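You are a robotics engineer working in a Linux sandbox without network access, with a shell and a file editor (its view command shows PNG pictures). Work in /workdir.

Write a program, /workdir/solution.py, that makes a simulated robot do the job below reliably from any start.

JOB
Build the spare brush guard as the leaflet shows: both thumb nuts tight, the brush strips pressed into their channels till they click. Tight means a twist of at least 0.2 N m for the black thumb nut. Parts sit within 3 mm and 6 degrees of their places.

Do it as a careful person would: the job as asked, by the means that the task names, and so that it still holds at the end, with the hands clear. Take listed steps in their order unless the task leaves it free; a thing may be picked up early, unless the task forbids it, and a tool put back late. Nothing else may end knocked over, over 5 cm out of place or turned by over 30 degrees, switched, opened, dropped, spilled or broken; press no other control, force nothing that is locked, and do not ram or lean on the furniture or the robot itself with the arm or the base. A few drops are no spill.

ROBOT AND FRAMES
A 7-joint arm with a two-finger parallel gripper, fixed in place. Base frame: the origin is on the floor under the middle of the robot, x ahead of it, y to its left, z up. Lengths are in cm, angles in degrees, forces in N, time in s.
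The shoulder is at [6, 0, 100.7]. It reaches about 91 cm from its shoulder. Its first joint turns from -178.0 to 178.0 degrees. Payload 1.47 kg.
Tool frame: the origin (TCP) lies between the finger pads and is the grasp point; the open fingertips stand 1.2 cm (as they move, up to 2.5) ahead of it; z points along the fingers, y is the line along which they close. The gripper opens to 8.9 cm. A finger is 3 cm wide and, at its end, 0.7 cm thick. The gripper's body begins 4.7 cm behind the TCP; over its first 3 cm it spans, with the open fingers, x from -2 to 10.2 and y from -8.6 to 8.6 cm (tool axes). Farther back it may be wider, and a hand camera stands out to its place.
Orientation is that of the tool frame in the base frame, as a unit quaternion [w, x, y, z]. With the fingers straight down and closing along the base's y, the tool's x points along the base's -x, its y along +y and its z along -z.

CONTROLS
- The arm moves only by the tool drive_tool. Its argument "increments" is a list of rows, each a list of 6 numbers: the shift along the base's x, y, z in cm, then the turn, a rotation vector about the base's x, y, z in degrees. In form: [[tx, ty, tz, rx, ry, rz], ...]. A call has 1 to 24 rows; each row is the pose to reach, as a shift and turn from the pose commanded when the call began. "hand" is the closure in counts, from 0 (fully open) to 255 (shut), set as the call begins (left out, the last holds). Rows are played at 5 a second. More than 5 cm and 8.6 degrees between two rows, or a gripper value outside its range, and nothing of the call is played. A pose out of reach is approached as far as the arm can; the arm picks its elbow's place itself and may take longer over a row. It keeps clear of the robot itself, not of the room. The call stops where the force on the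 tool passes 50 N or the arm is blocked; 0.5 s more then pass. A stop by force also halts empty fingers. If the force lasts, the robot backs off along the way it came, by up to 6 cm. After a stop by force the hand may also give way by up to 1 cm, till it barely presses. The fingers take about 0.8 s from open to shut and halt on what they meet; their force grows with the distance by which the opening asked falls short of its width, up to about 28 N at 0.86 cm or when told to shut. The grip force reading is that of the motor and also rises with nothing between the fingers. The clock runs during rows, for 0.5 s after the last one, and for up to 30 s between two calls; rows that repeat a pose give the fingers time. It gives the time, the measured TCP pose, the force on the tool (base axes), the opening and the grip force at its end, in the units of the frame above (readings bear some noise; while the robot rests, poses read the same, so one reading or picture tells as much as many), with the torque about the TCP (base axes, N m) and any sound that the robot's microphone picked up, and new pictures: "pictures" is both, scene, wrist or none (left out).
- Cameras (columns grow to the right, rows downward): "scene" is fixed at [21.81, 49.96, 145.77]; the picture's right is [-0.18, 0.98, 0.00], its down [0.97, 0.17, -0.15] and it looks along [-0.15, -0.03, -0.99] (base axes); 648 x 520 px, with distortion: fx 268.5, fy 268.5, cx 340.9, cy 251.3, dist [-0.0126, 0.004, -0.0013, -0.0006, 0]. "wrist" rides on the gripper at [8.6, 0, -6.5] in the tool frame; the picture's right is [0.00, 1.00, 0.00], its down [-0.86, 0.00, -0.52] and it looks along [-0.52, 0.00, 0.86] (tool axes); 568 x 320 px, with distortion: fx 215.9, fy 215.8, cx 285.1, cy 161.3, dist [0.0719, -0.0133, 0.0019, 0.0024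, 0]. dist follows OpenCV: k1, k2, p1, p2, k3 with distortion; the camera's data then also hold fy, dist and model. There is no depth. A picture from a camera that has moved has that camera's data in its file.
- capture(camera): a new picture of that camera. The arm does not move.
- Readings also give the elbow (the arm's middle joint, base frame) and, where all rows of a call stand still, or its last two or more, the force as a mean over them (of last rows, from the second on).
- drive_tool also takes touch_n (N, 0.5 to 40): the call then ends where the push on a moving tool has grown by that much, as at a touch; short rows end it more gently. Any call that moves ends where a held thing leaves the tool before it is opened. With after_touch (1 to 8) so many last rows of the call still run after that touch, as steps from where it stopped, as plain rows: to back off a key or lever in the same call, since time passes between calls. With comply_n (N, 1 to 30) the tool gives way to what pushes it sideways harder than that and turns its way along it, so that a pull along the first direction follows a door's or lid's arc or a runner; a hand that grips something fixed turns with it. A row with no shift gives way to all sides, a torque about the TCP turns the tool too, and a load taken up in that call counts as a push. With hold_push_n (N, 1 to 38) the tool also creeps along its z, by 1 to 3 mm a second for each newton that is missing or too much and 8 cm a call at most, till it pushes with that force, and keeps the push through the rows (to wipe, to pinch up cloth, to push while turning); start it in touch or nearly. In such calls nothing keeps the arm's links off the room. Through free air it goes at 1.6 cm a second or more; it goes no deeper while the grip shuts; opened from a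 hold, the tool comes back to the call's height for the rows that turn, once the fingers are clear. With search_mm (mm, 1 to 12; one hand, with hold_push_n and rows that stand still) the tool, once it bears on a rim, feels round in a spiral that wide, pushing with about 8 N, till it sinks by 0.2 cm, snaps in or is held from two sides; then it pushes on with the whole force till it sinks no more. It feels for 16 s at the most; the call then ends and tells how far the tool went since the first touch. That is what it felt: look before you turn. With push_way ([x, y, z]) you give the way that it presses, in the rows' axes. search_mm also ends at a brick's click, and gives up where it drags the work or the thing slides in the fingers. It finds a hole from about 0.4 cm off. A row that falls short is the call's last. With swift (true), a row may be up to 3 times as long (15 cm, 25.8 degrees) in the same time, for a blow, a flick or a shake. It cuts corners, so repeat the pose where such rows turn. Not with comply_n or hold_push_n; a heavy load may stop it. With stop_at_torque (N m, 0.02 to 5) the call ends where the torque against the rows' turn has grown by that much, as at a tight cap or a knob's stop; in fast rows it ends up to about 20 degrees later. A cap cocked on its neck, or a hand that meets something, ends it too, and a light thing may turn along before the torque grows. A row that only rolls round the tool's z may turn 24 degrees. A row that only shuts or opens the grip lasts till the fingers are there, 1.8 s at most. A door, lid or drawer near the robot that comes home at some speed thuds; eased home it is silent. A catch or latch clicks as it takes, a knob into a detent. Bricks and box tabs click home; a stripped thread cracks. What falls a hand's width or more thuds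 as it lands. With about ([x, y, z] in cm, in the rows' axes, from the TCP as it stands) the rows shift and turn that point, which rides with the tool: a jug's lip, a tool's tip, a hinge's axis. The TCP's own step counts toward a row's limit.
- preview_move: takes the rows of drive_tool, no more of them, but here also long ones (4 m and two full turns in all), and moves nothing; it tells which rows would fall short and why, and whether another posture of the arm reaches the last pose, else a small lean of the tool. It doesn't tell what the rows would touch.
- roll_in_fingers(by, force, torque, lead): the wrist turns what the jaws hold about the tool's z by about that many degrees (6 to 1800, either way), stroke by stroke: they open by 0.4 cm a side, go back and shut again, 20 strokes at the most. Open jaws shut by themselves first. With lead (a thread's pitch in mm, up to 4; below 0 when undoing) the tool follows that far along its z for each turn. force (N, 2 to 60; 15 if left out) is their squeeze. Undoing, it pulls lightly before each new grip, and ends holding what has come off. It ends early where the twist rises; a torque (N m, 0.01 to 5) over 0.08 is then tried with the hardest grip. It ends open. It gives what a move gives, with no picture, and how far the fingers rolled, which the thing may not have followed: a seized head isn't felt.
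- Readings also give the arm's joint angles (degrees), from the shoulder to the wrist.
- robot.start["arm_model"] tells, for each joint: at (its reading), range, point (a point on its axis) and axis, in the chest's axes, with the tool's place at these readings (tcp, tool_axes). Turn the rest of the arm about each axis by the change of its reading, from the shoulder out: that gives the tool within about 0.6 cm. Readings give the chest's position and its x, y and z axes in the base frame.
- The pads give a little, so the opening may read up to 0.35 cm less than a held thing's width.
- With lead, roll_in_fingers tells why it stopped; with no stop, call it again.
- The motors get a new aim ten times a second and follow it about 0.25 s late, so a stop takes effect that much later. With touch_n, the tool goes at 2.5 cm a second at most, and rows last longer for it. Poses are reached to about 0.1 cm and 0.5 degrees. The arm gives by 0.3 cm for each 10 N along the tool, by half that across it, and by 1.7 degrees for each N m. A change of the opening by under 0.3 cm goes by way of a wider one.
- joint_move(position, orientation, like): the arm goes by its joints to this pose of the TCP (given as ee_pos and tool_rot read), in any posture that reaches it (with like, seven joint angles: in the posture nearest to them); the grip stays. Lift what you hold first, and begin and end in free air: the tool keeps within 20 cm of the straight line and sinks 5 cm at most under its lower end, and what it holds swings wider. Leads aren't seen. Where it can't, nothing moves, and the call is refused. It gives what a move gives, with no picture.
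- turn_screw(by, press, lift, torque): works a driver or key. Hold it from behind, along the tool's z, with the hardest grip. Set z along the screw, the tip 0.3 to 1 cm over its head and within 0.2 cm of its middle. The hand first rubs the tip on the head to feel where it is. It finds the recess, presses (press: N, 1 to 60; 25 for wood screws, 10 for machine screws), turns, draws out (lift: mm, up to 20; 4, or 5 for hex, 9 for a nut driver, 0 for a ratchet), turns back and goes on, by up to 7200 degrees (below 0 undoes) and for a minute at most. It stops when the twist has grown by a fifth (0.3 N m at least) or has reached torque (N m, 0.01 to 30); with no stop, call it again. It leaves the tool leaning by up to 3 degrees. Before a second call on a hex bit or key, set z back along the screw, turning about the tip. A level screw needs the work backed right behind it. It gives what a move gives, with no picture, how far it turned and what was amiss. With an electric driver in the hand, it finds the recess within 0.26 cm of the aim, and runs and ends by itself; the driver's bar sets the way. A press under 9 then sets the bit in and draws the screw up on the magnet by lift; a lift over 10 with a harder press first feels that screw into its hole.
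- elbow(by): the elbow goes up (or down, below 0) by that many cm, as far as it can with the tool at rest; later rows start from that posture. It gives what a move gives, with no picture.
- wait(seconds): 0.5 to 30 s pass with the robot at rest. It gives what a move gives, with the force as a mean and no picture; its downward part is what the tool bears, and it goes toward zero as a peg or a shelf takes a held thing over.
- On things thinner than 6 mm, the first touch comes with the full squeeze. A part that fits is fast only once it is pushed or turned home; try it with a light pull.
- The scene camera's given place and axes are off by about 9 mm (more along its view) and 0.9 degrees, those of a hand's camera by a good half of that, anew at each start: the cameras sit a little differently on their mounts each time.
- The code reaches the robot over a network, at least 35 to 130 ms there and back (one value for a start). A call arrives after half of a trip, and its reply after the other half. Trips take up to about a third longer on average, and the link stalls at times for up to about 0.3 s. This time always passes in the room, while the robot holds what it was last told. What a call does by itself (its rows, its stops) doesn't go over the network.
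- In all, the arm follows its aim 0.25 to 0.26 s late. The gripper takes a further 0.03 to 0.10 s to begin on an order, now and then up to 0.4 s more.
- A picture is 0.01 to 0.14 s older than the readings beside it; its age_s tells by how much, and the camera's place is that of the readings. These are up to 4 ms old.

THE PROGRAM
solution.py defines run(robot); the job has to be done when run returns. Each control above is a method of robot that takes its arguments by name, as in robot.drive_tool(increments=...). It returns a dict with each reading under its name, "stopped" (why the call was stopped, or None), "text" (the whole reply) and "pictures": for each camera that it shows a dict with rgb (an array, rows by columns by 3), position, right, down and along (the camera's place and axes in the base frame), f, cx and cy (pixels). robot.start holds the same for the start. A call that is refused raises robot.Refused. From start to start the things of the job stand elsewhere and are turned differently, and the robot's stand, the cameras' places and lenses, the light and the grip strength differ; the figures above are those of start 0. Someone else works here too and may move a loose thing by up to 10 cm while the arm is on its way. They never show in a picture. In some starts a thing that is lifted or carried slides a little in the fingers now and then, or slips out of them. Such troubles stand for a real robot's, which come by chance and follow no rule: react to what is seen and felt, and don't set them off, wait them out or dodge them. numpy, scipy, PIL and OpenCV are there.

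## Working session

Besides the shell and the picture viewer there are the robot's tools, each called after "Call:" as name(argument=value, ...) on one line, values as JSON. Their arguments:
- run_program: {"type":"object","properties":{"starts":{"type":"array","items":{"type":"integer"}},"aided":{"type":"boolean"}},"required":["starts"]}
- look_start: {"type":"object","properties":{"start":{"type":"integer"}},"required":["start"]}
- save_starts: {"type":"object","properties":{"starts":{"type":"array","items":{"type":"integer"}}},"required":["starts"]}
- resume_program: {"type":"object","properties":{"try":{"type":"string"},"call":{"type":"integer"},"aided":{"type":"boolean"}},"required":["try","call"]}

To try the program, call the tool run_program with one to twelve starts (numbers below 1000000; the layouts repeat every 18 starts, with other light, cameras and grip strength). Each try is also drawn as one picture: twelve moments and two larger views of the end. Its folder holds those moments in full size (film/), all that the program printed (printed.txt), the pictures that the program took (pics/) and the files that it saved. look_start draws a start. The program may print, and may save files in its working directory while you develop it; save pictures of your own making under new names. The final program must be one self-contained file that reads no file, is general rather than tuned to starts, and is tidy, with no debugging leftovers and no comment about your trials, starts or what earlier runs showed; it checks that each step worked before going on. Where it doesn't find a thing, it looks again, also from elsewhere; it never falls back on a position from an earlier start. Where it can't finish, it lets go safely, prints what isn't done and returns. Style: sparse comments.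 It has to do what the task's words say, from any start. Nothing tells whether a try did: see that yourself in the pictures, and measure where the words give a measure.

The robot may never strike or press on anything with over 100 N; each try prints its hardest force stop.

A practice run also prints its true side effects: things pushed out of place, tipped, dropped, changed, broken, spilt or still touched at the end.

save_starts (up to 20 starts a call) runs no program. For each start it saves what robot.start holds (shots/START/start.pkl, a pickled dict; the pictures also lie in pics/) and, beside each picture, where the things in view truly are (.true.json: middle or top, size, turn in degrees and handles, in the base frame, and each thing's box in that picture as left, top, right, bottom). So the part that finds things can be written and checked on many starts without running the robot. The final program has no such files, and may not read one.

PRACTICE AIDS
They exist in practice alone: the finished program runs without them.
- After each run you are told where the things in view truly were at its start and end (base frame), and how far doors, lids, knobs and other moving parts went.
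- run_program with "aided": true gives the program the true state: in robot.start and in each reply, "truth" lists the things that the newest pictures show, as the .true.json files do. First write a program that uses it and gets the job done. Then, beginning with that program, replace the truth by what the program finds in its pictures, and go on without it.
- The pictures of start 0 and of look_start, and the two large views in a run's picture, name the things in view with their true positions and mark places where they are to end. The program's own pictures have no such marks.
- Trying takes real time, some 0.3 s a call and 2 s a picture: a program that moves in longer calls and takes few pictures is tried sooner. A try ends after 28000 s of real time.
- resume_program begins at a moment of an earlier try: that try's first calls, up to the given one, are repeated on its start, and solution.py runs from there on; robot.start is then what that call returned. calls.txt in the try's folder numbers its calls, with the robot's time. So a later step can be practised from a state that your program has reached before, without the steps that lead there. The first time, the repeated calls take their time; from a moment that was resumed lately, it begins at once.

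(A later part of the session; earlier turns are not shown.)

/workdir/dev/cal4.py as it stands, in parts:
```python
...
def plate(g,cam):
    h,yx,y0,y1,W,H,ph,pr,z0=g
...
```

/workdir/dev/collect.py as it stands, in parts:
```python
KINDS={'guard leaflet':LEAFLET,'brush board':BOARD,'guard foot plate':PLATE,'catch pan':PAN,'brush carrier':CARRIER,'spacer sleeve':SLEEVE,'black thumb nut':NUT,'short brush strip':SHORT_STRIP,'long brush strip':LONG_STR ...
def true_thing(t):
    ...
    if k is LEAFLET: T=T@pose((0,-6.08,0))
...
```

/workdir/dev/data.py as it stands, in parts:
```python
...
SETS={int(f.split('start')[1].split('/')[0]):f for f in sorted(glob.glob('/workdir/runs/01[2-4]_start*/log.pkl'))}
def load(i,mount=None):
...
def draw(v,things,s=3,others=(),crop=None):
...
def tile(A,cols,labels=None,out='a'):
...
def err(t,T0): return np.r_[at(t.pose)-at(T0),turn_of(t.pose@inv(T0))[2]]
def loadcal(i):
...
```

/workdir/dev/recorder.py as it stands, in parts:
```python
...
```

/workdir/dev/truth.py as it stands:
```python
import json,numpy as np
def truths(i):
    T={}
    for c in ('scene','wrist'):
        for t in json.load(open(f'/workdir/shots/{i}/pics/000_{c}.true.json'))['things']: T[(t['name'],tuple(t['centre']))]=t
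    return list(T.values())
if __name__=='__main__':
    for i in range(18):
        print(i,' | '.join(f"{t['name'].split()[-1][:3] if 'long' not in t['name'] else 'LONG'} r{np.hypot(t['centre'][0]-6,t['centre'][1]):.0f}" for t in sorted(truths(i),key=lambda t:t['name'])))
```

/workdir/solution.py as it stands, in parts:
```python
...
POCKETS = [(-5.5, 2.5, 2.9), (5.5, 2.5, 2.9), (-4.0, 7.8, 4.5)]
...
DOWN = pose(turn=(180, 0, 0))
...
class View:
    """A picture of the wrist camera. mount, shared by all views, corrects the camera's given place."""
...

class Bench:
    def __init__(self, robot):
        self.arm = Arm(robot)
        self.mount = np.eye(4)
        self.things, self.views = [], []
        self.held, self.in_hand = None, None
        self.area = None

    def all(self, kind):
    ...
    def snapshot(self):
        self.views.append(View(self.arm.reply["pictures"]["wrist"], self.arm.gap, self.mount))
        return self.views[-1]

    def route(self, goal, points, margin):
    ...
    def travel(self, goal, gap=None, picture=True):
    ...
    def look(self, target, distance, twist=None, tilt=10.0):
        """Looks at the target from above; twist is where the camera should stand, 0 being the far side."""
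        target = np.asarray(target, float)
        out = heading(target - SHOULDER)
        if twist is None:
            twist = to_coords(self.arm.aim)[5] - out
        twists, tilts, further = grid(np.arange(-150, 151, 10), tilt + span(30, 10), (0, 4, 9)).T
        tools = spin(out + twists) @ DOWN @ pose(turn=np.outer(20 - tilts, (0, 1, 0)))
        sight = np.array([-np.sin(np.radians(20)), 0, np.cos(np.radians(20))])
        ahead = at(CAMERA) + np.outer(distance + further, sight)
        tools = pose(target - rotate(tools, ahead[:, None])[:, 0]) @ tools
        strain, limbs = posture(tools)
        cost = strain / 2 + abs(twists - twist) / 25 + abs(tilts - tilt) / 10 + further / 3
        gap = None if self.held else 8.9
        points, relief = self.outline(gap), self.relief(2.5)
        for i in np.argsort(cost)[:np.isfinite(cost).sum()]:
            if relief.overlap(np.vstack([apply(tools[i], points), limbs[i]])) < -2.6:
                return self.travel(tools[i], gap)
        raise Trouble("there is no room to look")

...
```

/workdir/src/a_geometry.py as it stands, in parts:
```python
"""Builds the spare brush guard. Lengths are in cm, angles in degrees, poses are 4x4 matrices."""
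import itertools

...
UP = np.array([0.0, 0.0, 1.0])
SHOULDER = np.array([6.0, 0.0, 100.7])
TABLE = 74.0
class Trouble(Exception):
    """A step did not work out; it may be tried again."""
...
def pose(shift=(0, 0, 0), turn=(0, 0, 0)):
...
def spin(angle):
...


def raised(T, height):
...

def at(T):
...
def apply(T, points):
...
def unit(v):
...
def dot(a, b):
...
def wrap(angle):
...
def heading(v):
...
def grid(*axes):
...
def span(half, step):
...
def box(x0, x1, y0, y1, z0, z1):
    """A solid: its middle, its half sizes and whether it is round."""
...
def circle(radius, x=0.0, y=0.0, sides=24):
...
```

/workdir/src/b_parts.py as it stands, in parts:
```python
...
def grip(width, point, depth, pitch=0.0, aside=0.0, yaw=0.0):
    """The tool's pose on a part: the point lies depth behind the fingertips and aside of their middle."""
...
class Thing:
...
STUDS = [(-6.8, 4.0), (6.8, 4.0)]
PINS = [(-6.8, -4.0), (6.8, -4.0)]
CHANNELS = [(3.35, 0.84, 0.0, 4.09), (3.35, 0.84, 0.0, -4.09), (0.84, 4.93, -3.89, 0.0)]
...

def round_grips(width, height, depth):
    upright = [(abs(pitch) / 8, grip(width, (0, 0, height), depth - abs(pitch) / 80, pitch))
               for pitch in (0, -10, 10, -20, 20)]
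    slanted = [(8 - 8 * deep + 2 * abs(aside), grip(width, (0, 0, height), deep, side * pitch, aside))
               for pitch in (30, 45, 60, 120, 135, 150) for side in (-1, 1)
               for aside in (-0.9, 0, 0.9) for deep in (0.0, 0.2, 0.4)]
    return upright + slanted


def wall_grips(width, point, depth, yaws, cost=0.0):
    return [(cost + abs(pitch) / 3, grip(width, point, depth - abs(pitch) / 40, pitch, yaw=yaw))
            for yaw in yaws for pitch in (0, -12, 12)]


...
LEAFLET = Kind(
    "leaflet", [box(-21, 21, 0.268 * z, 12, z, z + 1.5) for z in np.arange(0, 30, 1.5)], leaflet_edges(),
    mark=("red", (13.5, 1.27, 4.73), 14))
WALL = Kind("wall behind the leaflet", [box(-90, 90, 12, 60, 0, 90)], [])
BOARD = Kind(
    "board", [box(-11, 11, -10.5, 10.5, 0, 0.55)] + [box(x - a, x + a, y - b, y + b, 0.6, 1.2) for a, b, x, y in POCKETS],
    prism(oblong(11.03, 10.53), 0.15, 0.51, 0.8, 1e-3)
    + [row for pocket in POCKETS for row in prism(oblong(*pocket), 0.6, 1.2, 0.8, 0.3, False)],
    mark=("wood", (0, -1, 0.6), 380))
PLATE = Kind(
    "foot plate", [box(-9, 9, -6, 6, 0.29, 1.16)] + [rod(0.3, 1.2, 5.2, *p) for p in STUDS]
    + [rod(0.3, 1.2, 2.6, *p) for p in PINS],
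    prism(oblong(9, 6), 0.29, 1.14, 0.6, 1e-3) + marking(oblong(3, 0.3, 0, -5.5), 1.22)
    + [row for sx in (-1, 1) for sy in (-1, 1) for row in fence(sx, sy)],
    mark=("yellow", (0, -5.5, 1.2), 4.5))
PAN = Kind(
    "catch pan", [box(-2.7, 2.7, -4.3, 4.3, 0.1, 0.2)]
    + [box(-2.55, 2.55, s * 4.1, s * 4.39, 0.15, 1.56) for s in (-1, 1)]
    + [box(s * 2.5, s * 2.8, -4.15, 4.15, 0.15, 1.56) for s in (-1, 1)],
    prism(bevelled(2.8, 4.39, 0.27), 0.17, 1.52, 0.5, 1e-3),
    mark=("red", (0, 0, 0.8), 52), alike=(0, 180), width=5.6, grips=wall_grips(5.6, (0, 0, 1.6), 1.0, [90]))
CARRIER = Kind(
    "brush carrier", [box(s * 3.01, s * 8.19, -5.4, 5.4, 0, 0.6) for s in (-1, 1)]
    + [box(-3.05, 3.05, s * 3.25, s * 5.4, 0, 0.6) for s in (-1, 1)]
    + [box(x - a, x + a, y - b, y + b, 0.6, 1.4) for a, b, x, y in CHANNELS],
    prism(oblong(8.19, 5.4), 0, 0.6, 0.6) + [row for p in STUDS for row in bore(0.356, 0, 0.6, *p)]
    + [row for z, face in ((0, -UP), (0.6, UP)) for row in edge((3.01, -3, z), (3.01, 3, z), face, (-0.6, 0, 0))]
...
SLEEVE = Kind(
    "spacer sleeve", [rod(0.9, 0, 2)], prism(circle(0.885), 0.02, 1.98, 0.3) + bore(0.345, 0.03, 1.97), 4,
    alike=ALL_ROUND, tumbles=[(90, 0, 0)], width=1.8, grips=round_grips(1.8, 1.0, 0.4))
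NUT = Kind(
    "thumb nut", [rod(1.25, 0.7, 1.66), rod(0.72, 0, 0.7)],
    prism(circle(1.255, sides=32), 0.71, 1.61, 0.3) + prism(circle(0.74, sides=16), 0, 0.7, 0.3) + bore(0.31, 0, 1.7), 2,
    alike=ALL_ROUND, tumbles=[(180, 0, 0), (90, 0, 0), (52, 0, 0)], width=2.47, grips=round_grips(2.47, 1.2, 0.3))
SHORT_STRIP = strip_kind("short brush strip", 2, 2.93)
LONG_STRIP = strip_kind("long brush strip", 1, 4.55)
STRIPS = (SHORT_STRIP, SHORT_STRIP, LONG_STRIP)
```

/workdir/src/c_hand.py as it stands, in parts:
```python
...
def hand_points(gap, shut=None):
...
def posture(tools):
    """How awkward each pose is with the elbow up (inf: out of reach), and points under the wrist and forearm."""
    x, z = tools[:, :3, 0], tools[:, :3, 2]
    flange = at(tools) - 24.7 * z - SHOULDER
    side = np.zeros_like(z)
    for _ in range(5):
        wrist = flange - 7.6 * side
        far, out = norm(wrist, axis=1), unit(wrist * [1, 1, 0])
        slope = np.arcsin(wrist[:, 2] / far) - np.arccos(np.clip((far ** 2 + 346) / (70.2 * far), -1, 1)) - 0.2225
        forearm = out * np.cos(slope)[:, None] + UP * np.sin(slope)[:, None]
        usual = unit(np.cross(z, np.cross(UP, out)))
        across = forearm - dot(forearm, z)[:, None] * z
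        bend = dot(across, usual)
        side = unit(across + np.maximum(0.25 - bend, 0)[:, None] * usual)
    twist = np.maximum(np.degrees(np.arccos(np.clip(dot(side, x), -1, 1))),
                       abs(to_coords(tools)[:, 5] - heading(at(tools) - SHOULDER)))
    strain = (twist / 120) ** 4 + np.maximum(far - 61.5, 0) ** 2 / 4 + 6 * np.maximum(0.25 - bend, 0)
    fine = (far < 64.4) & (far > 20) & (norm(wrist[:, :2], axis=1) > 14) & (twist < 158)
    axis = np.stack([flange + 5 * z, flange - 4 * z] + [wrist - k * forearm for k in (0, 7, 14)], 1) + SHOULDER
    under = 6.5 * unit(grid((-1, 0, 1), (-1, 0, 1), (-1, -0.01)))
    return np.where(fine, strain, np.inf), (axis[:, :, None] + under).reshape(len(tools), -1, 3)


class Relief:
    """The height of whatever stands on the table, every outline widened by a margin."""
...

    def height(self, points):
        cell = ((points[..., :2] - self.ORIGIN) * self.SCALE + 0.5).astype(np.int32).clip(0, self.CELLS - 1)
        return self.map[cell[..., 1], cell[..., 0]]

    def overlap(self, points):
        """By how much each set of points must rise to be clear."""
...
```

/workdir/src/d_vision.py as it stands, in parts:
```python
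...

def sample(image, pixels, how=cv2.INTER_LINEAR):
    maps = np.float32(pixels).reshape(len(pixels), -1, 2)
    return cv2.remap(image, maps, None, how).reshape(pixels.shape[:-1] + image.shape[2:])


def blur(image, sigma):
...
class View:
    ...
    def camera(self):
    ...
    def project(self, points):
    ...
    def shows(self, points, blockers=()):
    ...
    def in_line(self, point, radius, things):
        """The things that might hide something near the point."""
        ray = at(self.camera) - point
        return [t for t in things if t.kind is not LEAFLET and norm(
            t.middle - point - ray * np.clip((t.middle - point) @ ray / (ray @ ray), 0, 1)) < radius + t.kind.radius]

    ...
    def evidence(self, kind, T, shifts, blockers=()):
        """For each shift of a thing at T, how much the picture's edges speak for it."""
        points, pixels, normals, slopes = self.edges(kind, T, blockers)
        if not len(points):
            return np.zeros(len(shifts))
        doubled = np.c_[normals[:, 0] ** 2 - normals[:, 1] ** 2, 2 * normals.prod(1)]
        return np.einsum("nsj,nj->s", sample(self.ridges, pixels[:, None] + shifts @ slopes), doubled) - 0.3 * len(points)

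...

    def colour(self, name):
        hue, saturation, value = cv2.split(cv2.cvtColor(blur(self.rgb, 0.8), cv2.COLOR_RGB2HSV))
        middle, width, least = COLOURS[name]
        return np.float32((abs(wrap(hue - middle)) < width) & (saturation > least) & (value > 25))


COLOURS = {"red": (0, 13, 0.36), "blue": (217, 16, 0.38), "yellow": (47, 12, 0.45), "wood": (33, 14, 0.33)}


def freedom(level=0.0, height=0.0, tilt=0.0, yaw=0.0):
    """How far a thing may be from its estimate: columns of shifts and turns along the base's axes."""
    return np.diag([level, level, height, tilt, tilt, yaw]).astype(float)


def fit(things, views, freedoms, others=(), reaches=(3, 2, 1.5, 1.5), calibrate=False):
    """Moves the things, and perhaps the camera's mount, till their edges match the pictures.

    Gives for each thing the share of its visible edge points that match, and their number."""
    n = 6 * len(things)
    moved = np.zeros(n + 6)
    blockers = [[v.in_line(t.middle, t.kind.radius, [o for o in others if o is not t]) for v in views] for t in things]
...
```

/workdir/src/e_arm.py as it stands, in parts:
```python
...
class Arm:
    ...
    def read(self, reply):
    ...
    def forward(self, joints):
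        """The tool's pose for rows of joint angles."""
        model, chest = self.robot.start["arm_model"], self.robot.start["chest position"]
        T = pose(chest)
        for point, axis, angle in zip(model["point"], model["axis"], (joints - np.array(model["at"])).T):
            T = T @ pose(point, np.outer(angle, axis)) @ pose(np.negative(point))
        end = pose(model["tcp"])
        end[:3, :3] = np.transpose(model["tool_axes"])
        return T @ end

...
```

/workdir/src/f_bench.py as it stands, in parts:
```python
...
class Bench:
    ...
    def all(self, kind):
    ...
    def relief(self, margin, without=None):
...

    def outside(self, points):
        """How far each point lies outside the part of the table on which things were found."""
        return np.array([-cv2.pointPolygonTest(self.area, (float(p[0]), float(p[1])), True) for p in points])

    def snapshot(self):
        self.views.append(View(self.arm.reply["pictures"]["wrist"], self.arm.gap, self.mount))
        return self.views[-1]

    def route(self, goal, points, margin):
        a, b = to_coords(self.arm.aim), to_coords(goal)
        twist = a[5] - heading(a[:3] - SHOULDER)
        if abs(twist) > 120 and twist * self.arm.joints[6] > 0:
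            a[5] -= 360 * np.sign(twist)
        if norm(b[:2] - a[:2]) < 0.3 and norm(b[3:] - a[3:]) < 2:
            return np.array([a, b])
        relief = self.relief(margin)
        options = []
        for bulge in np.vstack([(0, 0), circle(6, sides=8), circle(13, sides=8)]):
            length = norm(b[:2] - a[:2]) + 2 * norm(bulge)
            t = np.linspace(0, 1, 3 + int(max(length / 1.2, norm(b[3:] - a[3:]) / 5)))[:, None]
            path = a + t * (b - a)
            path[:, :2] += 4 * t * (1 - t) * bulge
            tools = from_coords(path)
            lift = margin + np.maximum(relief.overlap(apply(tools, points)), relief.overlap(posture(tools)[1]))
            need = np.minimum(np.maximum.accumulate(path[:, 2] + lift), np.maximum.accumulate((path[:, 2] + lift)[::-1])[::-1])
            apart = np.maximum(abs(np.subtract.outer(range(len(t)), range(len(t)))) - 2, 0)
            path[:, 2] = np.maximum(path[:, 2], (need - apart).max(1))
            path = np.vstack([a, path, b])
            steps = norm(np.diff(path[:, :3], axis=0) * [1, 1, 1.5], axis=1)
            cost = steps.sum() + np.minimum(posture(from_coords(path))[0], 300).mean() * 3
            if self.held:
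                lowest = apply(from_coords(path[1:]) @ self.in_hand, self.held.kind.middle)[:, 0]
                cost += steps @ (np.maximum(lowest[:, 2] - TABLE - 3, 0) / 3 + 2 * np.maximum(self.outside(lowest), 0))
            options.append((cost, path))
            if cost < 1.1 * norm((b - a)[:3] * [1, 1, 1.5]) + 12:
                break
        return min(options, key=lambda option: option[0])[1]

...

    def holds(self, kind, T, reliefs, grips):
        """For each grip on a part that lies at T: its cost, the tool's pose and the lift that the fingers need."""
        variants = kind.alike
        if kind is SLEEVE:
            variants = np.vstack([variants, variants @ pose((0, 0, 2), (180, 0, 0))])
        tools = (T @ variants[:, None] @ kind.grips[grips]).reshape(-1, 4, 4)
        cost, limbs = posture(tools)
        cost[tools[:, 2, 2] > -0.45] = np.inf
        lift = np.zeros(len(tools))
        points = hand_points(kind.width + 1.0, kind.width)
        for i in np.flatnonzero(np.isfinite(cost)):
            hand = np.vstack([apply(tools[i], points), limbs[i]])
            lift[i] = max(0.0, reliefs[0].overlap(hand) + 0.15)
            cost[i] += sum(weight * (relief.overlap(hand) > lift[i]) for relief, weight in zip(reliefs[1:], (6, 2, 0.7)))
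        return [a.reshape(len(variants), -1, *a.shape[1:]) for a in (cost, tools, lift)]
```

```bash
cd /workdir && python - <<'E'
s=open('src/d_vision.py').read()
a=s.index('    def colour(self, name):'); b=s.index('def freedom(')
s=s[:a]+'''    def colour(self, name):
        hue, saturation, value = cv2.split(cv2.cvtColor(blur(self.rgb, 0.8), cv2.COLOR_RGB2HSV))
        middle, width, least, darkest, brightest = COLOURS[name]
        value = value / np.percentile(value, 85)
        return np.float32((abs(wrap(hue - middle)) < width) & (saturation > least) & (darkest < value) & (value < brightest))

    def roundness(self, points):
        """How much the picture looks like the outline of a small lump round each point."""
        rays = unit(points - at(self.camera))
        across = unit(np.cross(rays, self.camera[:3, 1]))
        centres = self.project(points)
        axes = np.stack([self.project(points + a) - centres for a in (across, np.cross(rays, across))], 1)
        ridges, total = blur(self.ridges, 1.0), 0
        for way in circle(1, sides=12):
            arms = way @ axes
            total += np.max([dot(sample(ridges, centres + r * arms), doubled(unit(arms))) for r in (0.9, 1.1, 1.3)], 0)
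        return total / 12


'''+s[b:]
s=s.replace('''        doubled = np.c_[normals[:, 0] ** 2 - normals[:, 1] ** 2, 2 * normals.prod(1)]
        return np.einsum("nsj,nj->s", sample(self.ridges, pixels[:, None] + shifts @ slopes), doubled) - 0.3 * len(points)''',
'''        ridges = sample(self.ridges, pixels[:, None] + shifts @ slopes)
        return np.einsum("nsj,nj->s", ridges, doubled(normals)) - 0.3 * len(points)''')
s=s.replace('''def sample(image, pixels, how=cv2.INTER_LINEAR):
    maps = np.float32(pixels).reshape(len(pixels), -1, 2)
    return cv2.remap(image, maps, None, how).reshape(pixels.shape[:-1] + image.shape[2:])
''','''# hue, its tolerance, least saturation, range of brightness relative to the picture
COLOURS = {"red": (3, 13, 0.42, 0.2, 9), "blue": (218, 14, 0.36, 0.25, 9), "yellow": (47, 8, 0.48, 0.6, 9),
           "wood": (33, 8, 0.3, 0.6, 9), "bristle": (38, 10, 0.38, 0.1, 0.6)}


def sample(image, pixels, how=cv2.INTER_LINEAR):
    n = pixels.size // 2
    maps = np.zeros((n // 128 + 1, 128, 2), np.float32)
    maps.reshape(-1, 2)[:n] = pixels.reshape(-1, 2)
    values = cv2.remap(image, maps, None, how).reshape(-1, *image.shape[2:])
    return values[:n].reshape(pixels.shape[:-1] + image.shape[2:])


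def doubled(ways):
    """Directions with their angle doubled, so that opposite ones are the same."""
    return np.c_[ways[:, 0] ** 2 - ways[:, 1] ** 2, 2 * ways.prod(1)]
''')
s=s.replace("return [t for t in things if t.kind is not LEAFLET and norm(","return [t for t in things if t.kind not in (LEAFLET, WALL) and norm(")
open('src/d_vision.py','w').write(s)
E
git init -q . 2>/dev/null; printf 'runs\nshots\npics\ndata\nstart0\n__pycache__\n' > .gitignore
mv src/f_bench.py src/g_bench.py; mv src/e_arm.py src/f_arm.py
cat > src/e_finding.py <<'E'
# ---------------------------------------------------------------- finding things

def patches(kind, views):
    """Places where the pictures show the kind's colour, those of the right size first."""
    axis = np.arange(-25, 100, 0.3)
    found = []
    for view, rest in itertools.product(views, kind.rests):
        points = grid(axis, axis, [TABLE + apply(rest, kind.mark)[0, 2]]).reshape(len(axis), -1, 3)
        mask = sample(view.colour(kind.colour) * view.clear, view.project(points)) > 0.5
        _, _, stats, centres = cv2.connectedComponentsWithStats(np.uint8(mask))
        found += zip(abs(np.log(0.09 * stats[1:, 4] / kind.mark_area)), axis[0] + 0.3 * centres[1:, ::-1])
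    return thinned([place for misfit, place in sorted(found, key=lambda f: f[0]) if misfit < 1.3], 0.8 + kind.radius / 8)


def lumps(views, things, area):
    """Places where something small and roundish may lie, the likeliest first."""
    low, high = area.min(0), area.max(0)
    points = grid(np.arange(low[0], high[0], 0.3), np.arange(low[1], high[1], 0.3), [0])
    points[:, 2] = Relief(things, 0).height(points) + 1
    points = points[(points[:, 2] < TABLE + 5.8) & (beyond(area, points) < 0)]
    total, weight = np.zeros((2, len(points)))
    for view in views:
        seen = view.shows(points, [t for t in things if t.kind in STRIPS])
        total[seen] += view.roundness(points[seen])
        weight += seen
    score = total / (weight + 0.7)
    return thinned(points[np.argsort(-score)[:min(3000, (score > 0.17).sum())], :2], 1.4)


def thinned(places, apart):
    kept = np.zeros((0, 2))
    for place in places:
        if (norm(kept - place, axis=1) > apart).all():
            kept = np.vstack([kept, place])
    return kept


def best_views(views, point, things, number):
    useful = [v for v in views if v.shows(point + grid((-0.7, 0.7), (-0.7, 0.7), [0.5]), v.in_line(point, 1, things)).any()]
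    return sorted(useful, key=lambda v: norm(at(v.camera) - point))[:number]


def bristly(strip, views, things):
    """The share of a strip's side that has the bristles' colour."""
    points = apply(strip.pose, grid(span(strip.kind.solids[1, 3] - 0.5, 0.4), [0], (3.2, 4, 5, 5.8)))
    others = [t for t in things if t is not strip]
    seen = [v.project(points[v.shows(points, v.in_line(strip.middle, 5, others))]) for v in views]
    hits = np.concatenate([sample(v.colour("bristle"), pixels) for v, pixels in zip(views, seen)])
    return hits.sum() / (len(hits) + 2)


def likeness(thing, views, things, leeway, reaches=(3, 2, 1.5, 1.5)):
    """Fits the thing to the pictures and tells how well they show it, from 0 to 1."""
    (share,), (count,) = fit([thing], views, [leeway], things, reaches)
    if thing.kind in STRIPS:
        share = min(share + 0.25, bristly(thing, views, things))
    return share * count / (count + 3)


def recognise(kinds, place, views, things, relief):
    """The thing that best explains what the pictures show at a place, and its likeness."""
    ground = float(relief.height(place))
    views = best_views(views, np.r_[place, ground + kinds[0].mark[2]], things, 4)
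    guesses = []
    for kind in kinds:
        reach = span(min(0.6 + kind.radius / 5, 3.5), 0.15 if kind.round else 0.25)
        shifts = grid(reach, reach, [0])
        blockers = [v.in_line(np.r_[place, ground + 1], kind.radius, things) for v in views]
        for rest in kind.rests:
            upright = kind.round and abs(rest[2, 2]) > 0.99
            for yaw in np.arange(0, 360, 360 if upright else np.clip(40 / kind.radius, 3, 22.5)):
                T = spin(yaw) @ rest
                T = pose(np.r_[place - apply(T, kind.mark)[0, :2], ground]) @ T
                score = sum((v.evidence(kind, T, shifts, b) for v, b in zip(views, blockers)), np.zeros(len(shifts)))
                guesses.append((score.max(), Thing(kind, pose(shifts[score.argmax()]) @ T)))
    guesses = [thing for _, thing in sorted(guesses, key=lambda guess: -guess[0])[:3]]
    scores = [likeness(thing, views, things, freedom(0.5, 0, 0, 8)) for thing in guesses]
    return guesses[np.argmax(scores)], max(scores)
E
cat >> src/a_geometry.py <<'E'


def hull_of(points):
    return cv2.convexHull(np.float32(points)[:, :2].copy())[:, 0].astype(float)


def beyond(outline, points):
    """How far the points lie outside a convex outline; below 0 inside it."""
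    normals = unit((np.roll(outline, -1, 0) - outline)[:, ::-1] * [1, -1])
    return (points[..., :2] @ normals.T - dot(outline, normals)).max(-1)
E
cat > dev/t8.py <<'E'
from data import *
import time
for i in sorted(SETS):
    V,T=load(i); V=V[1:4]; things=[]; out=[]
    for k in (LEAFLET,BOARD,PLATE,CARRIER,PAN):
        t0=time.time(); R=Relief(things,0); tr=[t for t in T if t.kind is k][0]; res=[]
        for p in [p for p in patches(k,V) if R.height(p)<TABLE+5][:4]:
            t,q=recognise([k],p,V,things,R); res.append((q,t))
        q,t=max(res,key=lambda r:r[0]); things.append(t); e=err(t,tr.pose)
        if k is LEAFLET: things.append(Thing(WALL,t.pose))
        out.append(f"{k.name[-5:]} {[int(100*r[0]) for r in res]} e{norm(e[:3]):.1f},{e[3]:.0f} {time.time()-t0:.0f}s")
    print(i,' | '.join(out))
E
cd dev && python t8.py
```

```text
0 aflet [82, 48] e0.3,-1 1s | board [34, 72, 70] e0.4,-0 1s | plate [90, 43] e0.4,-1 0s | rrier [72] e0.5,0 0s | h pan [60, 60] e0.6,0 0s
2 aflet [70, 29, 44] e0.2,2 1s | board [58, 55, 45] e1.8,-0 2s | plate [91] e0.4,-1 0s | rrier [76] e0.6,-0 0s | h pan [93] e0.6,179 0s
3 aflet [72, 34] e0.2,3 0s | board [50, 50, 44, 46] e0.2,4 2s | plate [79] e0.7,1 0s | rrier [76, 77] e0.6,-0 1s | h pan [70] e0.4,-179 0s
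4 aflet [70, 44] e0.3,0 0s | board [61, 41, 55, 74] e98.8,88 1s | plate [56, 49] e0.5,-1 1s | rrier [72] e0.4,0 0s | h pan [64] e0.5,0 0s
5 aflet [33, 93, 84, 43] e0.4,1 1s | board [70, 53, 43] e1.1,1 2s | plate [91] e0.7,-0 0s | rrier [85] e0.7,0 0s | h pan [80, 57] e0.7,-1 0s
6 aflet [40, 70, 60] e0.7,-1 1s | board [80, 42, 54] e0.6,1 1s | plate [89] e0.5,0 0s | rrier [66, 66] e0.5,0 1s | h pan [46] e0.3,-178 0sTraceback (most recent call last):
  File "/workdir/dev/t8.py", line 9, in <module>
    q,t=max(res,key=lambda r:r[0]); things.append(t); e=err(t,tr.pose)
        ~~~^^^^^^^^^^^^^^^^^^^^^^^
ValueError: max() iterable argument is empty
```

```bash
cd /workdir/dev && cat > t7.py <<'E'
from data import *
import collections
from truth import truths
for i in sorted(SETS):
    V,T=load(i)
    c=collections.Counter(t.kind for t in T)
    print(i,[(k.name,n) for k,n in c.items() if n!=k.number])
    for k,n in c.items():
        if n>k.number:
            for j,v in enumerate(V): print('   ',j,v.o['time'],v.o['ee_pos'],[t['centre'] for t in v.o['truth'] if KINDS.get(t['name']) is k])
for i in range(18):
    T=[true_thing(t) for t in truths(i) if t['name'] in KINDS]
    L=[t for t in T if t.kind is LEAFLET]; P=[t for t in T if t.kind is PLATE]
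    if not L: print(i,'no leaflet'); continue
    B=inv(L[0].pose)
    print(i,'shoulder in leaflet frame',apply(B,SHOULDER)[0,:2],'mark r',norm((apply(L[0].pose,LEAFLET.mark)[0]-SHOULDER)[:2]).round(),*([] if not P else ['posts r',norm((apply(P[0].pose,np.c_[STUDS+PINS,np.zeros(4)])-SHOULDER)[:,:2],axis=1).round(),'v',apply(B@P[0].pose,np.c_[STUDS+PINS,np.zeros(4)])[:,1].round()]))
E
python t7.py
```

```text
0 []
2 []
3 []
4 []
5 []
6 []
9 []
11 []
12 []
13 []
15 []
17 []
0 no leaflet
1 shoulder in leaflet frame [  3.95 -67.54] mark r 69.0 posts r [43. 55. 40. 53.] v [-25. -12. -28. -15.]
2 no leaflet
3 shoulder in leaflet frame [ 13.55 -61.79] mark r 63.0 posts r [58. 44. 58. 45.] v [ -7. -20.  -9. -22.]
4 no leaflet
5 no leaflet
6 no leaflet
7 shoulder in leaflet frame [ 10.11 -61.87] mark r 63.0 posts r [55. 54. 48. 46.] v [ -9.  -8. -17. -16.]
8 shoulder in leaflet frame [  4.75 -67.6 ] mark r 69.0 posts r [46. 59. 46. 59.] v [-22.  -8. -22.  -8.]
9 no leaflet
10 no leaflet
11 shoulder in leaflet frame [  5.59 -77.29] mark r 79.0 posts r [59. 49. 64. 55.] v [-18. -29. -13. -24.]
12 no leaflet
13 no leaflet
14 shoulder in leaflet frame [  8.27 -68.1 ] mark r 70.0 posts r [64. 61. 57. 53.] v [ -5.  -7. -13. -15.]
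15 shoulder in leaflet frame [  5.34 -72.89] mark r 75.0 posts r [69. 66. 61. 58.] v [ -5.  -7. -13. -15.]
16 shoulder in leaflet frame [ 11.41 -61.59] mark r 63.0 posts r [53. 39. 53. 40.] v [ -9. -22.  -9. -23.]
17 shoulder in leaflet frame [ 14.21 -67.53] mark r 69.0 posts r [63. 62. 55. 54.] v [ -7.  -5. -15. -13.]
```

```bash
cd /workdir && python - <<'E'
s=open('src/b_parts.py').read()
s=s.replace("round_grips(1.8, 1.0, 0.4)","round_grips(1.8, 1.0, 0.6)").replace("round_grips(2.47, 1.2, 0.3)","round_grips(2.47, 1.2, 0.65)")
s=s.replace('''    upright = [(abs(pitch) / 8, grip(width, (0, 0, height), depth - abs(pitch) / 80, pitch))
               for pitch in (0, -10, 10, -20, 20)]''','''    upright = [(abs(pitch) / 8 + 3 * less, grip(width, (0, 0, height), depth - less - abs(pitch) / 60, pitch))
               for pitch in (0, -10, 10, -20, 20) for less in (0, 0.4)]''')
s+='''KINDS = (LEAFLET, PLATE, BOARD, CARRIER, PAN, LONG_STRIP, SHORT_STRIP, SLEEVE, NUT)


class Seat:
    """A part's place on the foot plate. It meets its guides entry above it, and is let go at most loose above it."""

    def __init__(self, kind, place, entry, loose=0.0, yaw=0.0):
        self.kind, self.pose, self.entry, self.loose = kind, pose(place, yaw * UP), entry, loose


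SEATS = [
    Seat(PAN, (0, 0, 1.2), 0.5),
    *(Seat(SLEEVE, (*p, 1.2), 4.0) for p in STUDS),
    *(Seat(SLEEVE, (*p, 1.2), 1.4) for p in PINS),
    Seat(CARRIER, (0, 0, 3.2), 2.0),
    *(Seat(NUT, (*p, 3.8), 1.4, loose=0.55) for p in STUDS),
    Seat(LONG_STRIP, (*CHANNELS[2][2:], 3.8), 0.8, yaw=90),
    *(Seat(SHORT_STRIP, (*channel[2:], 3.8), 0.8) for channel in CHANNELS[:2])]
'''
open('src/b_parts.py','w').write(s)

s=open('src/c_hand.py').read()
s=s.replace('''    def height(self, points):''','''    def ground(self):
        """Leaves only what is broad enough to lie on."""
        self.map = cv2.morphologyEx(self.map, cv2.MORPH_OPEN, np.ones((9, 9)))
        return self

    def height(self, points):''')
s+='''

def holds(kind, T, reliefs, grips):
    """For each way round and each grip on a part at T: the cost, the tool's pose, the lift that the fingers need."""
    variants = kind.alike
    if kind is SLEEVE:
        variants = np.vstack([variants, variants @ pose((0, 0, 2), (180, 0, 0))])
    tools = (T @ variants[:, None] @ grips).reshape(-1, 4, 4)
    cost, limbs = posture(tools)
    cost += 10 * abs(tools[:, 2, 1])
    cost[(tools[:, 2, 2] > -0.42) | (abs(tools[:, 2, 1]) > 0.35)] = np.inf
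    lift = np.zeros(len(tools))
    points = hand_points(kind.width + 1.0, kind.width)
    for i in np.flatnonzero(np.isfinite(cost)):
        hand = np.vstack([apply(tools[i], points), limbs[i]])
        lift[i] = max(0.0, reliefs[0].overlap(hand) + 0.15)
        cost[i] += sum(weight * (relief.overlap(hand) > lift[i]) for relief, weight in zip(reliefs[1:], (6, 2, 0.7)))
    return [a.reshape(len(variants), -1, *a.shape[1:]) for a in (cost, tools, lift)]
'''
open('src/c_hand.py','w').write(s)
s=open('src/g_bench.py').read()
s=s[:s.index('\n    def holds(self')]
a=s.index('    def outside('); b=s.index('    def snapshot')
s=s[:a]+'''    def reliefs(self, without):
        return [self.relief(margin, without) for margin in (0.15, 0.45, 0.9, 1.6)]

'''+s[b:]
s=s.replace("self.outside(lowest)","beyond(self.area, lowest)")
s+='''
    def free_spots(self, part):
        """Level, roomy places to put a part down, the best first."""
        low, high, radius = self.area.min(0), self.area.max(0), part.kind.radius
        places = grid(np.arange(low[0], high[0]), np.arange(low[1], high[1]))
        ground = self.relief(0, part).height(places[:, None] + circle(radius + 0.5)).min(1)
        rises = [self.relief(radius + margin, part).height(places) - ground for margin in (1, 3, 7, 12)]
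        cost = (np.minimum(rises, 8).T @ (50, 2, 0.5, 0.3) + abs(norm(places - SHOULDER[:2], axis=1) - 52) / 5
                + norm(places - part.middle[:2], axis=1) / 15 + np.maximum(beyond(self.area, places) + 5, 0) ** 2 / 3)
        order = np.argsort(cost)[:150]
        return thinned(np.c_[places, ground][order], 5)[:3]

    def plan(self, part, goal, thorough=True):
        """The cost of bringing a part to its goal, the grip to take, and where to put it down to grip it anew."""
        kind, reliefs = part.kind, self.reliefs(part)
        chosen = kind.grip_costs < (np.inf if thorough else 4)

        def ease(T):
            cost, tools, lift = holds(kind, T, reliefs, kind.grips[chosen])
            take = np.where(lift > 0, np.inf, cost) + kind.grip_costs[chosen]
            put = np.where(lift > (0.65 if kind.round else 0.15), np.inf, cost + 8 * lift)
            return take, put.min(0), tools

        take, _, tools = ease(part.pose)
        stops, onward = [None], ease(goal)[1][None]
        for spot in self.free_spots(part) if thorough else ():
            if (take + onward.min(0)).min() < (25 if len(stops) == 1 else 90):
                break
            out = heading(spot - SHOULDER)
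            rests = [pose(spot) @ spin(out + yaw) @ rest for rest in kind.rests[:3 if kind.round else 1]
                     for yaw in ((0,) if kind.round and abs(rest[2, 2]) > 0.99 else range(0, 360, 60))]
            takes, puts = np.array([(t.min(0), p + 15) for t, p, _ in map(ease, rests)]).swapaxes(0, 1)
            via = onward
            for _ in range(3):
                via = np.vstack([onward, puts + (takes + via.min(0)).min(1, keepdims=True)])
            stops, onward = stops + rests, via
        cost = take + onward.min(0)
        best = np.unravel_index(cost.argmin(), cost.shape)
        return cost[best], inv(part.pose) @ tools[best], stops[onward[:, best[1]].argmin()]
'''
open('src/g_bench.py','w').write(s)
s=open('src/e_finding.py').read()
s=s.replace('''    kept = np.zeros((0, 2))
    for place in places:
        if (norm(kept - place, axis=1) > apart).all():
            kept = np.vstack([kept, place])
    return kept''','''    kept = []
    for place in places:
        if not kept or norm(kept - place, axis=1).min() > apart:
            kept.append(place)
    return kept''').replace("Relief(things, 0).height(points) + 1","Relief(things, 0).ground().height(points) + 1")
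open('src/e_finding.py','w').write(s)
E
sed -i 's/KINDS/NAMES/g' dev/collect.py dev/data.py
cat > dev/t9.py <<'E'
from data import *
import time
class R: pass
for i in sorted(SETS):
    V,T=loadcal(i); r=R(); r.start=V[0].o; b=Bench(r)
    for t in T:
        if t.true['tilt']>20:
            O=[o for o in T if o is not t]
            n,q=recognise([SLEEVE,NUT],np.array(t.true['centre'][:2]),V[1:13],O,Relief(O,0).ground()); t.pose=n.pose; print('   ',n.kind.name,t.true['tilt'],round(q,2),n.middle-t.true['centre'],n.pose[:3,2])
    b.things=T+[Thing(WALL,t.pose) for t in T if t.kind is LEAFLET]
    b.area=hull_of(np.vstack([apply(t.pose,t.kind.hull) for t in T if t.kind is not LEAFLET]))
    out=[];t0=time.time()
    for seat in SEATS:
        goal=raised(b.all(PLATE)[0].pose@seat.pose,seat.loose)
        for th in (False,True):
            P=min([(*b.plan(t,goal,th),t) for t in b.all(seat.kind) if not t.seat],key=lambda p:p[0])
            if P[0]<9: break
        t=P[3]; G=t.pose@P[1]
        out.append(f"{P[0]:.0f}"+(f"/{np.degrees(np.arccos(-G[2,2])):.0f}d" if G[2,2]>-.995 else '')+('S' if P[2] is not None else ''))
        t.seat=seat; t.pose=raised(goal,-seat.loose)
    print(i,' '.join(out),f'{time.time()-t0:.0f}s')
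E
cd dev && python t9.py
```

```text
    spacer sleeve 90 0.73 [ 0.09 -0.01  0.  ] [-0.69 -0.72  0.  ]
0 0 3 3 8/10d inf/90d 1 1 2 4 0 0 5s
2 0 3 3 6/20d 9/20d 1 1 1 4 0 0 2s
    spacer sleeve 90 0.67 [-0.01  0.02  0.  ] [0.75 0.67 0.  ]
3 0 3 3 4 inf/90d 0 1 1 13/12d 0 0 5s
    spacer sleeve 90 0.76 [-0.02  0.07  0.  ] [-0.68  0.73  0.  ]
4 0 4/10d 3 4 17/30d 1 2 4 4 0 0 2s
5 1 5/10d 4 4 8/20d 4 3/10d 1 4 0 0 1s
    thumb nut 90 0.81 [ 0.09  0.06 -0.05] [-0.71  0.71  0.  ]
6 0 3 3 3 5/10d 0 1 10/30d 4 0 0 1s
9 1 4/10d 3 3 4/10d 3 2 1 4 0 0 1s
11 0 3 3 4 4 1 1 12/20d 4 0 0 2s
12 0 4 3 4 3 4/12d 1 4/10d 4 0 0 1s
13 0 3 3 3 3 1 1 5/10d 4 0 0 1s
    spacer sleeve 90 0.8 [-0.02 -0.    0.  ] [0.74 0.67 0.  ]
15 1 4 5 11/10d 22/60d 1 3 3/20d 4 0 0 2s
17 1 3 4/10d 3 inf 3 1 2/10d 4 0 0 5s
```

```bash
cd /workdir/dev && cat > t10.py <<'E'
from data import *
A=[]
for i,c in ((0,(62.2,27.9)),(3,None),(17,(55,42.9)),(15,None),(4,None)):
    V,T=loadcal(i)
    t=[t for t in T if t.kind is SLEEVE and (t.true['tilt']>20 if c is None else norm(t.middle[:2]-c)<1)][0]
    B=[o for o in T if o.kind is BOARD][0]; L=[o for o in T if o.kind is LEAFLET][0]
    print(i,'in board',apply(inv(B.pose),t.middle),'in leaflet',apply(inv(L.pose),t.middle),'r',norm((t.middle-SHOULDER)[:2]),'shoulder in board',apply(inv(B.pose),SHOULDER))
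    A.append(draw(V[12],[t],3,T,(600,420)))
tile(A,3)
E
python t10.py
```

```text
0 in board [[ 7.31 12.08  0.8 ]] in leaflet [[27.68 -3.89  0.8 ]] r 62.744322452314364 shoulder in board [[-14.79 -46.64  26.7 ]]
3 in board [[ 0.82 12.59  0.8 ]] in leaflet [[25.3  -0.21  0.8 ]] r 62.730933358272296 shoulder in board [[-12.08 -48.8   26.7 ]]
17 in board [[-7.   14.66  1.  ]] in leaflet [[18.49 -2.55  1.  ]] r 65.12610843586464 shoulder in board [[-11.3  -50.32  26.7 ]]
15 in board [[ -7.3  -12.29   0.8 ]] in leaflet [[ 14.71 -30.3    0.8 ]] r 43.664401976896464 shoulder in board [[-18.46 -54.51  26.7 ]]
4 in board [[12.65 -5.76  0.8 ]] in leaflet [[ 33.58 -22.64   0.8 ]] r 49.21483516176804 shoulder in board [[-17.88 -44.36  26.7 ]]
```

View /workdir/pics/a.png

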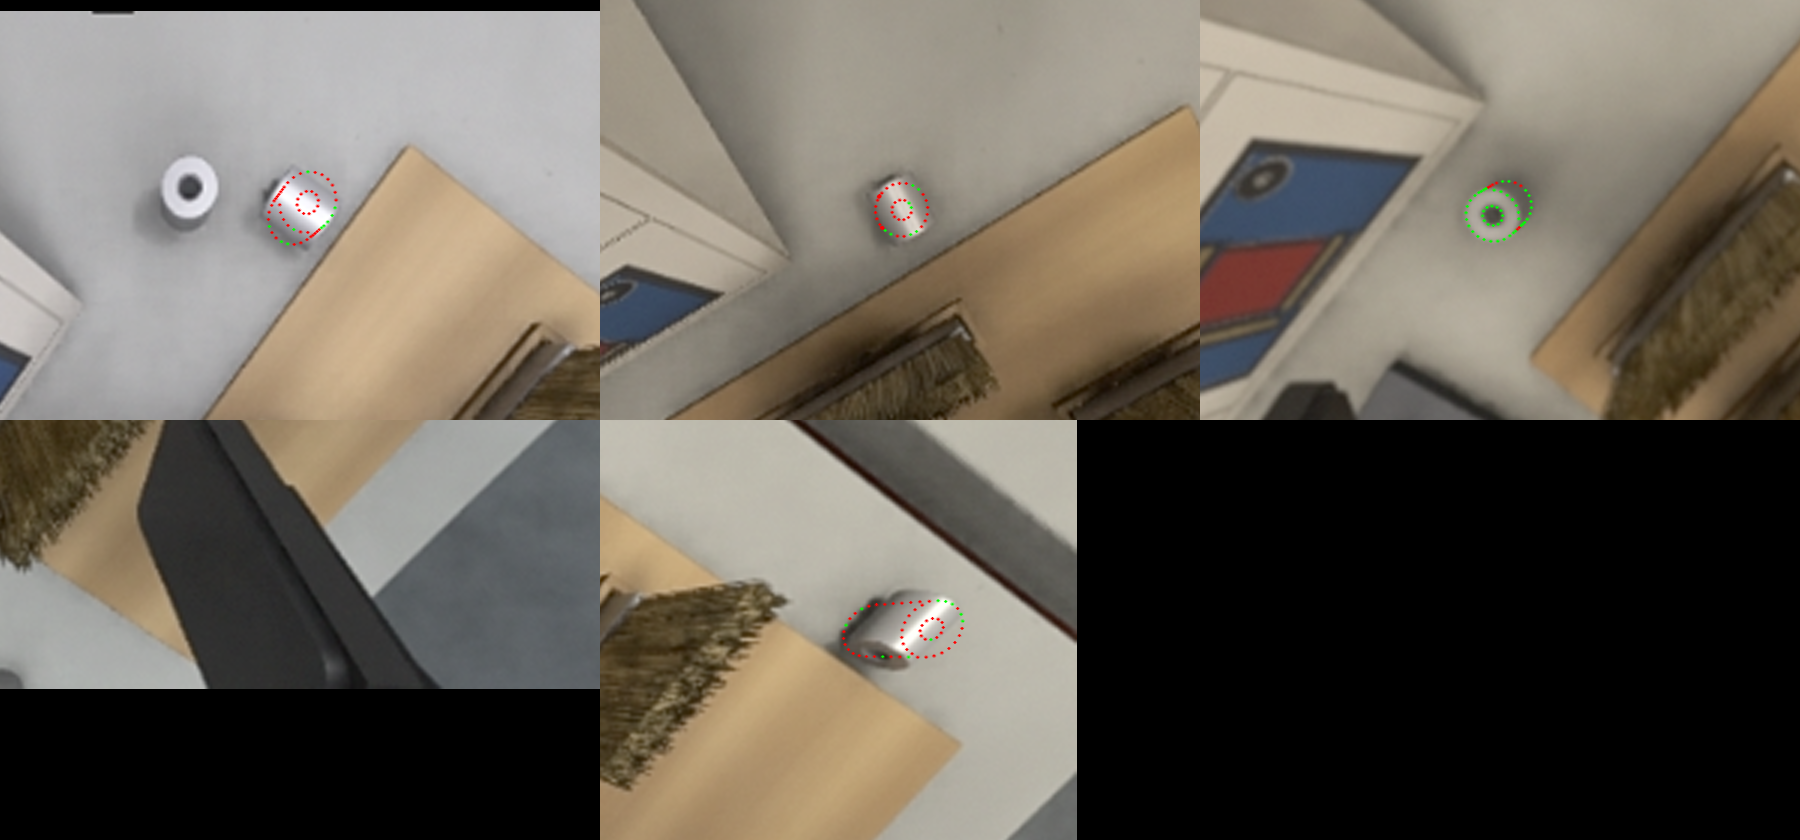

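```bash
cd /workdir && python - <<'E'
import pickle
print(pickle.load(open('shots/0/start.pkl','rb'))['arm_model']['range'])
s=open('src/b_parts.py').read()
a=s.index('def round_grips'); b=s.index('def wall_grips')
s=s[:a]+'''def round_grips(width, height, depth):
    upright = [(abs(pitch) / 8 + 3 * less + 5 * abs(aside), grip(width, (0, 0, height), depth - less - abs(pitch) / 60, pitch, aside))
               for pitch, less, aside in grid((0, -10, 10, -20, 20), (0, 0.35), (0, -0.8, 0.8))]
    slanted = [(8 - 8 * deep + 2 * abs(aside), grip(width, (0, 0, height), deep, side * pitch, aside))
               for pitch, side, aside, deep in grid(range(30, 151, 15), (-1, 1), (-0.8, 0, 0.8), (0, 0.2, 0.45))]
    return upright + slanted


'''+s[b:]
s=s.replace("[box(-21, 21, 0.268 * z, 12, z, z + 1.5) for z in np.arange(0, 30, 1.5)]","[box(-21, 21, 0.268 * z, 12, z, z + 1) for z in range(30)]")
open('src/b_parts.py','w').write(s)
E
sed -i 's/twist < 158/twist < 166/' src/c_hand.py; cd dev; python t9.py
```

```text
[[-175.0, 175.0], [-116.0, 118.0], [-175.0, 175.0], [-3.0, 181.0], [-175.0, 175.0], [-95.0, 178.0], [-175.0, 175.0]]
    spacer sleeve 90 0.73 [ 0.09 -0.01  0.  ] [-0.69 -0.72  0.  ]
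0 0 3 3 8/10d 39/15dS 1 1 2 4 0 0 4s
2 0 3 3 6/20d 9 1 1 1 4 0 0 1s
    spacer sleeve 90 0.67 [-0.01  0.02  0.  ] [0.75 0.67 0.  ]
3 0 3 3 4 53/15dS 0 1 1 inf 0 0 4s
    spacer sleeve 90 0.76 [-0.02  0.07  0.  ] [-0.68  0.73  0.  ]
4 0 4/10d 3 4 17/30d 1 2 4 4 0 0 2s
5 1 5/10d 4 4 7/20d 4 3/10d 1 4 0 0 1s
    thumb nut 90 0.81 [ 0.09  0.06 -0.05] [-0.71  0.71  0.  ]
6 0 3 3 3 5/10d 0 1 10/30d 4 0 0 2s
9 1 4 3 3 4/10d 3 2 1 4 0 0 1s
11 0 3 3 4 4 1 1 12/30d 4 0 0 2s
12 0 4 3 4 3 4/12d 1 4/10d 4 0 0 1s
13 0 3 3 3 3 1 1 4/10d 4 0 0 1s
    spacer sleeve 90 0.8 [-0.02 -0.    0.  ] [0.74 0.67 0.  ]
15 1 4 5 10 22/60d 1 2 3/20d 4 0 0 3s
17 1 3 4 3 19 3 1 2 4 0 0 2s
```

```bash
cd /workdir && python - <<'E'
s=open('src/g_bench.py').read()
s=s.replace('''        take, _, tools = ease(part.pose)
''','''        tips = (0, -7, 7) if kind in STRIPS and thorough else (0,)
        takes, _, tools = zip(*(ease(part.pose @ pose(turn=(tip, 0, 0))) for tip in tips))
        take, tools = np.vstack([t + abs(tip) / 2 for t, tip in zip(takes, tips)]), np.vstack(tools)
''')
s=s.replace("return cost[best], inv(part.pose) @ tools[best], stops[onward[:, best[1]].argmin()]","return Plan(cost[best], part, tools[best], kind.grips[chosen][best[1]], stops[onward[:, best[1]].argmin()])")
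s=s.replace('''"""The cost of bringing a part to its goal, the grip to take, and where to put it down to grip it anew."""''','''"""How to take a part to its goal; where no one grip serves, by way of a stop to grip it anew."""''')
s=s.replace("class Bench:",'''Plan = collections.namedtuple("Plan", "cost part tool grip stop")


class Bench:''')
s=s.replace('''            if relief.overlap(np.vstack([apply(tools[i], points), limbs[i]])) < -2.6:
''','''            hand = np.vstack([apply(tools[i], points), limbs[i]])
            if relief.overlap(hand) < -2.6 and hand[:, 2].min() > TABLE + 9:
''')
s=s.replace('''        self.views.append(View(self.arm.reply["pictures"]["wrist"], self.arm.gap, self.mount))
        return self.views[-1]
''','''        return View(self.arm.reply["pictures"]["wrist"], self.arm.gap, self.mount)
''').replace("self.things, self.views = [], []","self.things = []")
open('src/g_bench.py','w').write(s)
s=open('src/a_geometry.py').read()
s=s.replace("import itertools","import collections\nimport itertools")
open('src/a_geometry.py','w').write(s)
E
cat > src/h_scout.py <<'E'
# ---------------------------------------------------------------- keeping track of the things

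class Scout(Bench):
    def missing(self, kind):
        return kind.number - len(self.all(kind))

    def add(self, thing, score):
        if score < 0.6 or any(norm(t.middle - thing.middle) < 1.5 for t in self.things if t.kind.width):
            return
        self.things.append(thing)
        if thing.kind is LEAFLET:
            self.things.append(Thing(WALL, thing.pose))
        points = apply(thing.pose, thing.kind.hull)
        self.area = hull_of(points if self.area is None else np.vstack([self.area, points[:, :2]]))

    def discover(self, views, kinds=KINDS):
        """Adds what the pictures show of the missing things."""
        for kind in kinds:
            for board, (strip, pocket) in itertools.product(self.all(BOARD), zip(STRIPS, POCKETS)):
                if kind is strip and self.missing(kind):
                    thing = Thing(kind, board.pose @ pose((*pocket[2:], 0.6)))
                    self.add(thing, likeness(thing, views, self.things, freedom(0.1, yaw=1)))
            if kind.colour and self.missing(kind):
                ground = self.relief(0).ground()
                places = [p for p in patches(kind, views) if ground.height(p) < TABLE + 5
                          and norm(p - SHOULDER[:2]) < 95 and (self.area is None or beyond(self.area, p) < 35)]
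                found = [recognise([kind], p, views, self.things, ground) for p in places[:5]]
                for thing, score in sorted(found, key=lambda f: -f[1]):
                    if self.missing(kind):
                        self.add(thing, score)
        small = [kind for kind in kinds if kind.round and self.missing(kind)]
        if small:
            ground = self.relief(0).ground()
            places = lumps(views, self.things, hull_of((self.area[:, None] + circle(13)).reshape(-1, 2)))
            places = [p for p in places if all(norm(t.middle[:2] - p) > 1.6 for t in self.things if t.kind.round)]
            found = [recognise([SLEEVE, NUT], p, views, self.things, ground) for p in places[:14]]
            for thing, score in sorted(found, key=lambda f: -f[1]):
                if self.missing(thing.kind):
                    self.add(thing, score)

    def overview(self, headings):
        if abs(heading(at(self.arm.tool) - SHOULDER) - headings[-1]) < np.ptp(headings) / 2:
            headings = headings[::-1]
        return [self.travel(pose(SHOULDER) @ spin(h) @ pose((45, 0, 11)) @ DOWN @ pose(turn=(0, 37, 0)), 8.9)
                for h in headings]

    def survey(self):
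        """Finds the things, and the camera's true mount from pictures of the foot plate."""
        for headings in ((20, 45, 70), (5, 30, 55, 80), (-10, 15, 40, 65, 90)):
            self.things, self.area, self.mount[:] = [], None, np.eye(4)
            views = self.overview(headings)
            self.discover(views, [LEAFLET, PLATE])
            if self.missing(LEAFLET) or self.missing(PLATE):
                continue
            plate = self.all(PLATE)[0]
            close = [self.look(at(plate.pose) + UP, 21, *way) for way in ((40, -20), (115, 20), (-20, 5), (-115, 20))]
            views += close
            fit([plate], views, [freedom(2, 0.05, 0, 5)], self.things, (12, 9, 6, 4, 3, 2, 1.5, 1.5), calibrate=True)
            if min(likeness(plate, [view], self.things, freedom(), [1.5]) for view in close) > 0.6:
                break
        else:
            raise Trouble("the foot plate and the leaflet were not found")
        leaflet = self.all(LEAFLET)[0]
        likeness(leaflet, views, self.things, freedom(1, yaw=3), (6, 4, 3, 2, 1.5))
        self.all(WALL)[0].pose = leaflet.pose
        self.discover(views, [BOARD, CARRIER, PAN])
        for board in self.all(BOARD):
            views += [self.look(apply(board.pose, place)[0], 26, *way)
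                      for place, *way in (((-5, -7, 0), -20, -10), ((10, 0, 0), -70, 10), ((0, 13, 0), -40, 0))]
            likeness(board, views, self.things, freedom(0.5, yaw=2))
        self.discover(views)
E
cat > dev/collect.py <<'E'
NAMES={'guard leaflet':LEAFLET,'brush board':BOARD,'guard foot plate':PLATE,'catch pan':PAN,'brush carrier':CARRIER,'spacer sleeve':SLEEVE,'black thumb nut':NUT,'short brush strip':SHORT_STRIP,'long brush strip':LONG_STRIP}
def true_thing(t):
    k=NAMES[t['name']]; T=pose([*t['centre'][:2],t['foot_top_z'][0]])@spin(t['yaw']+(90 if k is LONG_STRIP else 0))
    if k is LEAFLET: T=T@pose((0,-6.08,0))
    return Thing(k,T)
def job(robot):
    b=Scout(robot)
    try: b.survey()
    except Trouble as e: print('TROUBLE',e)
    out=[]
    for t in robot.seen.values():
        if t['name'] in NAMES:
            e=min([norm(o.middle[:2]-t['centre'][:2]) for o in b.all(NAMES[t['name']])],default=99)
            if e>.2: out.append(f"{t['name']} {e:.1f}")
    print(b.arm.reply['time'],out)
E
cat > build.sh <<'E'
#!/bin/bash
cd /workdir; for f in src/[a-z]_*.py "$@"; do cat $f; printf '\n\n'; done | head -n -2 > solution.py; python -m py_compile solution.py
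E
chmod +x build.sh; ./build.sh dev/collect.py dev/recorder.py; git add -A >/dev/null; git commit -qm wip; echo ok
```

```text
okbash: git: command not found
bash: git: command not found
```

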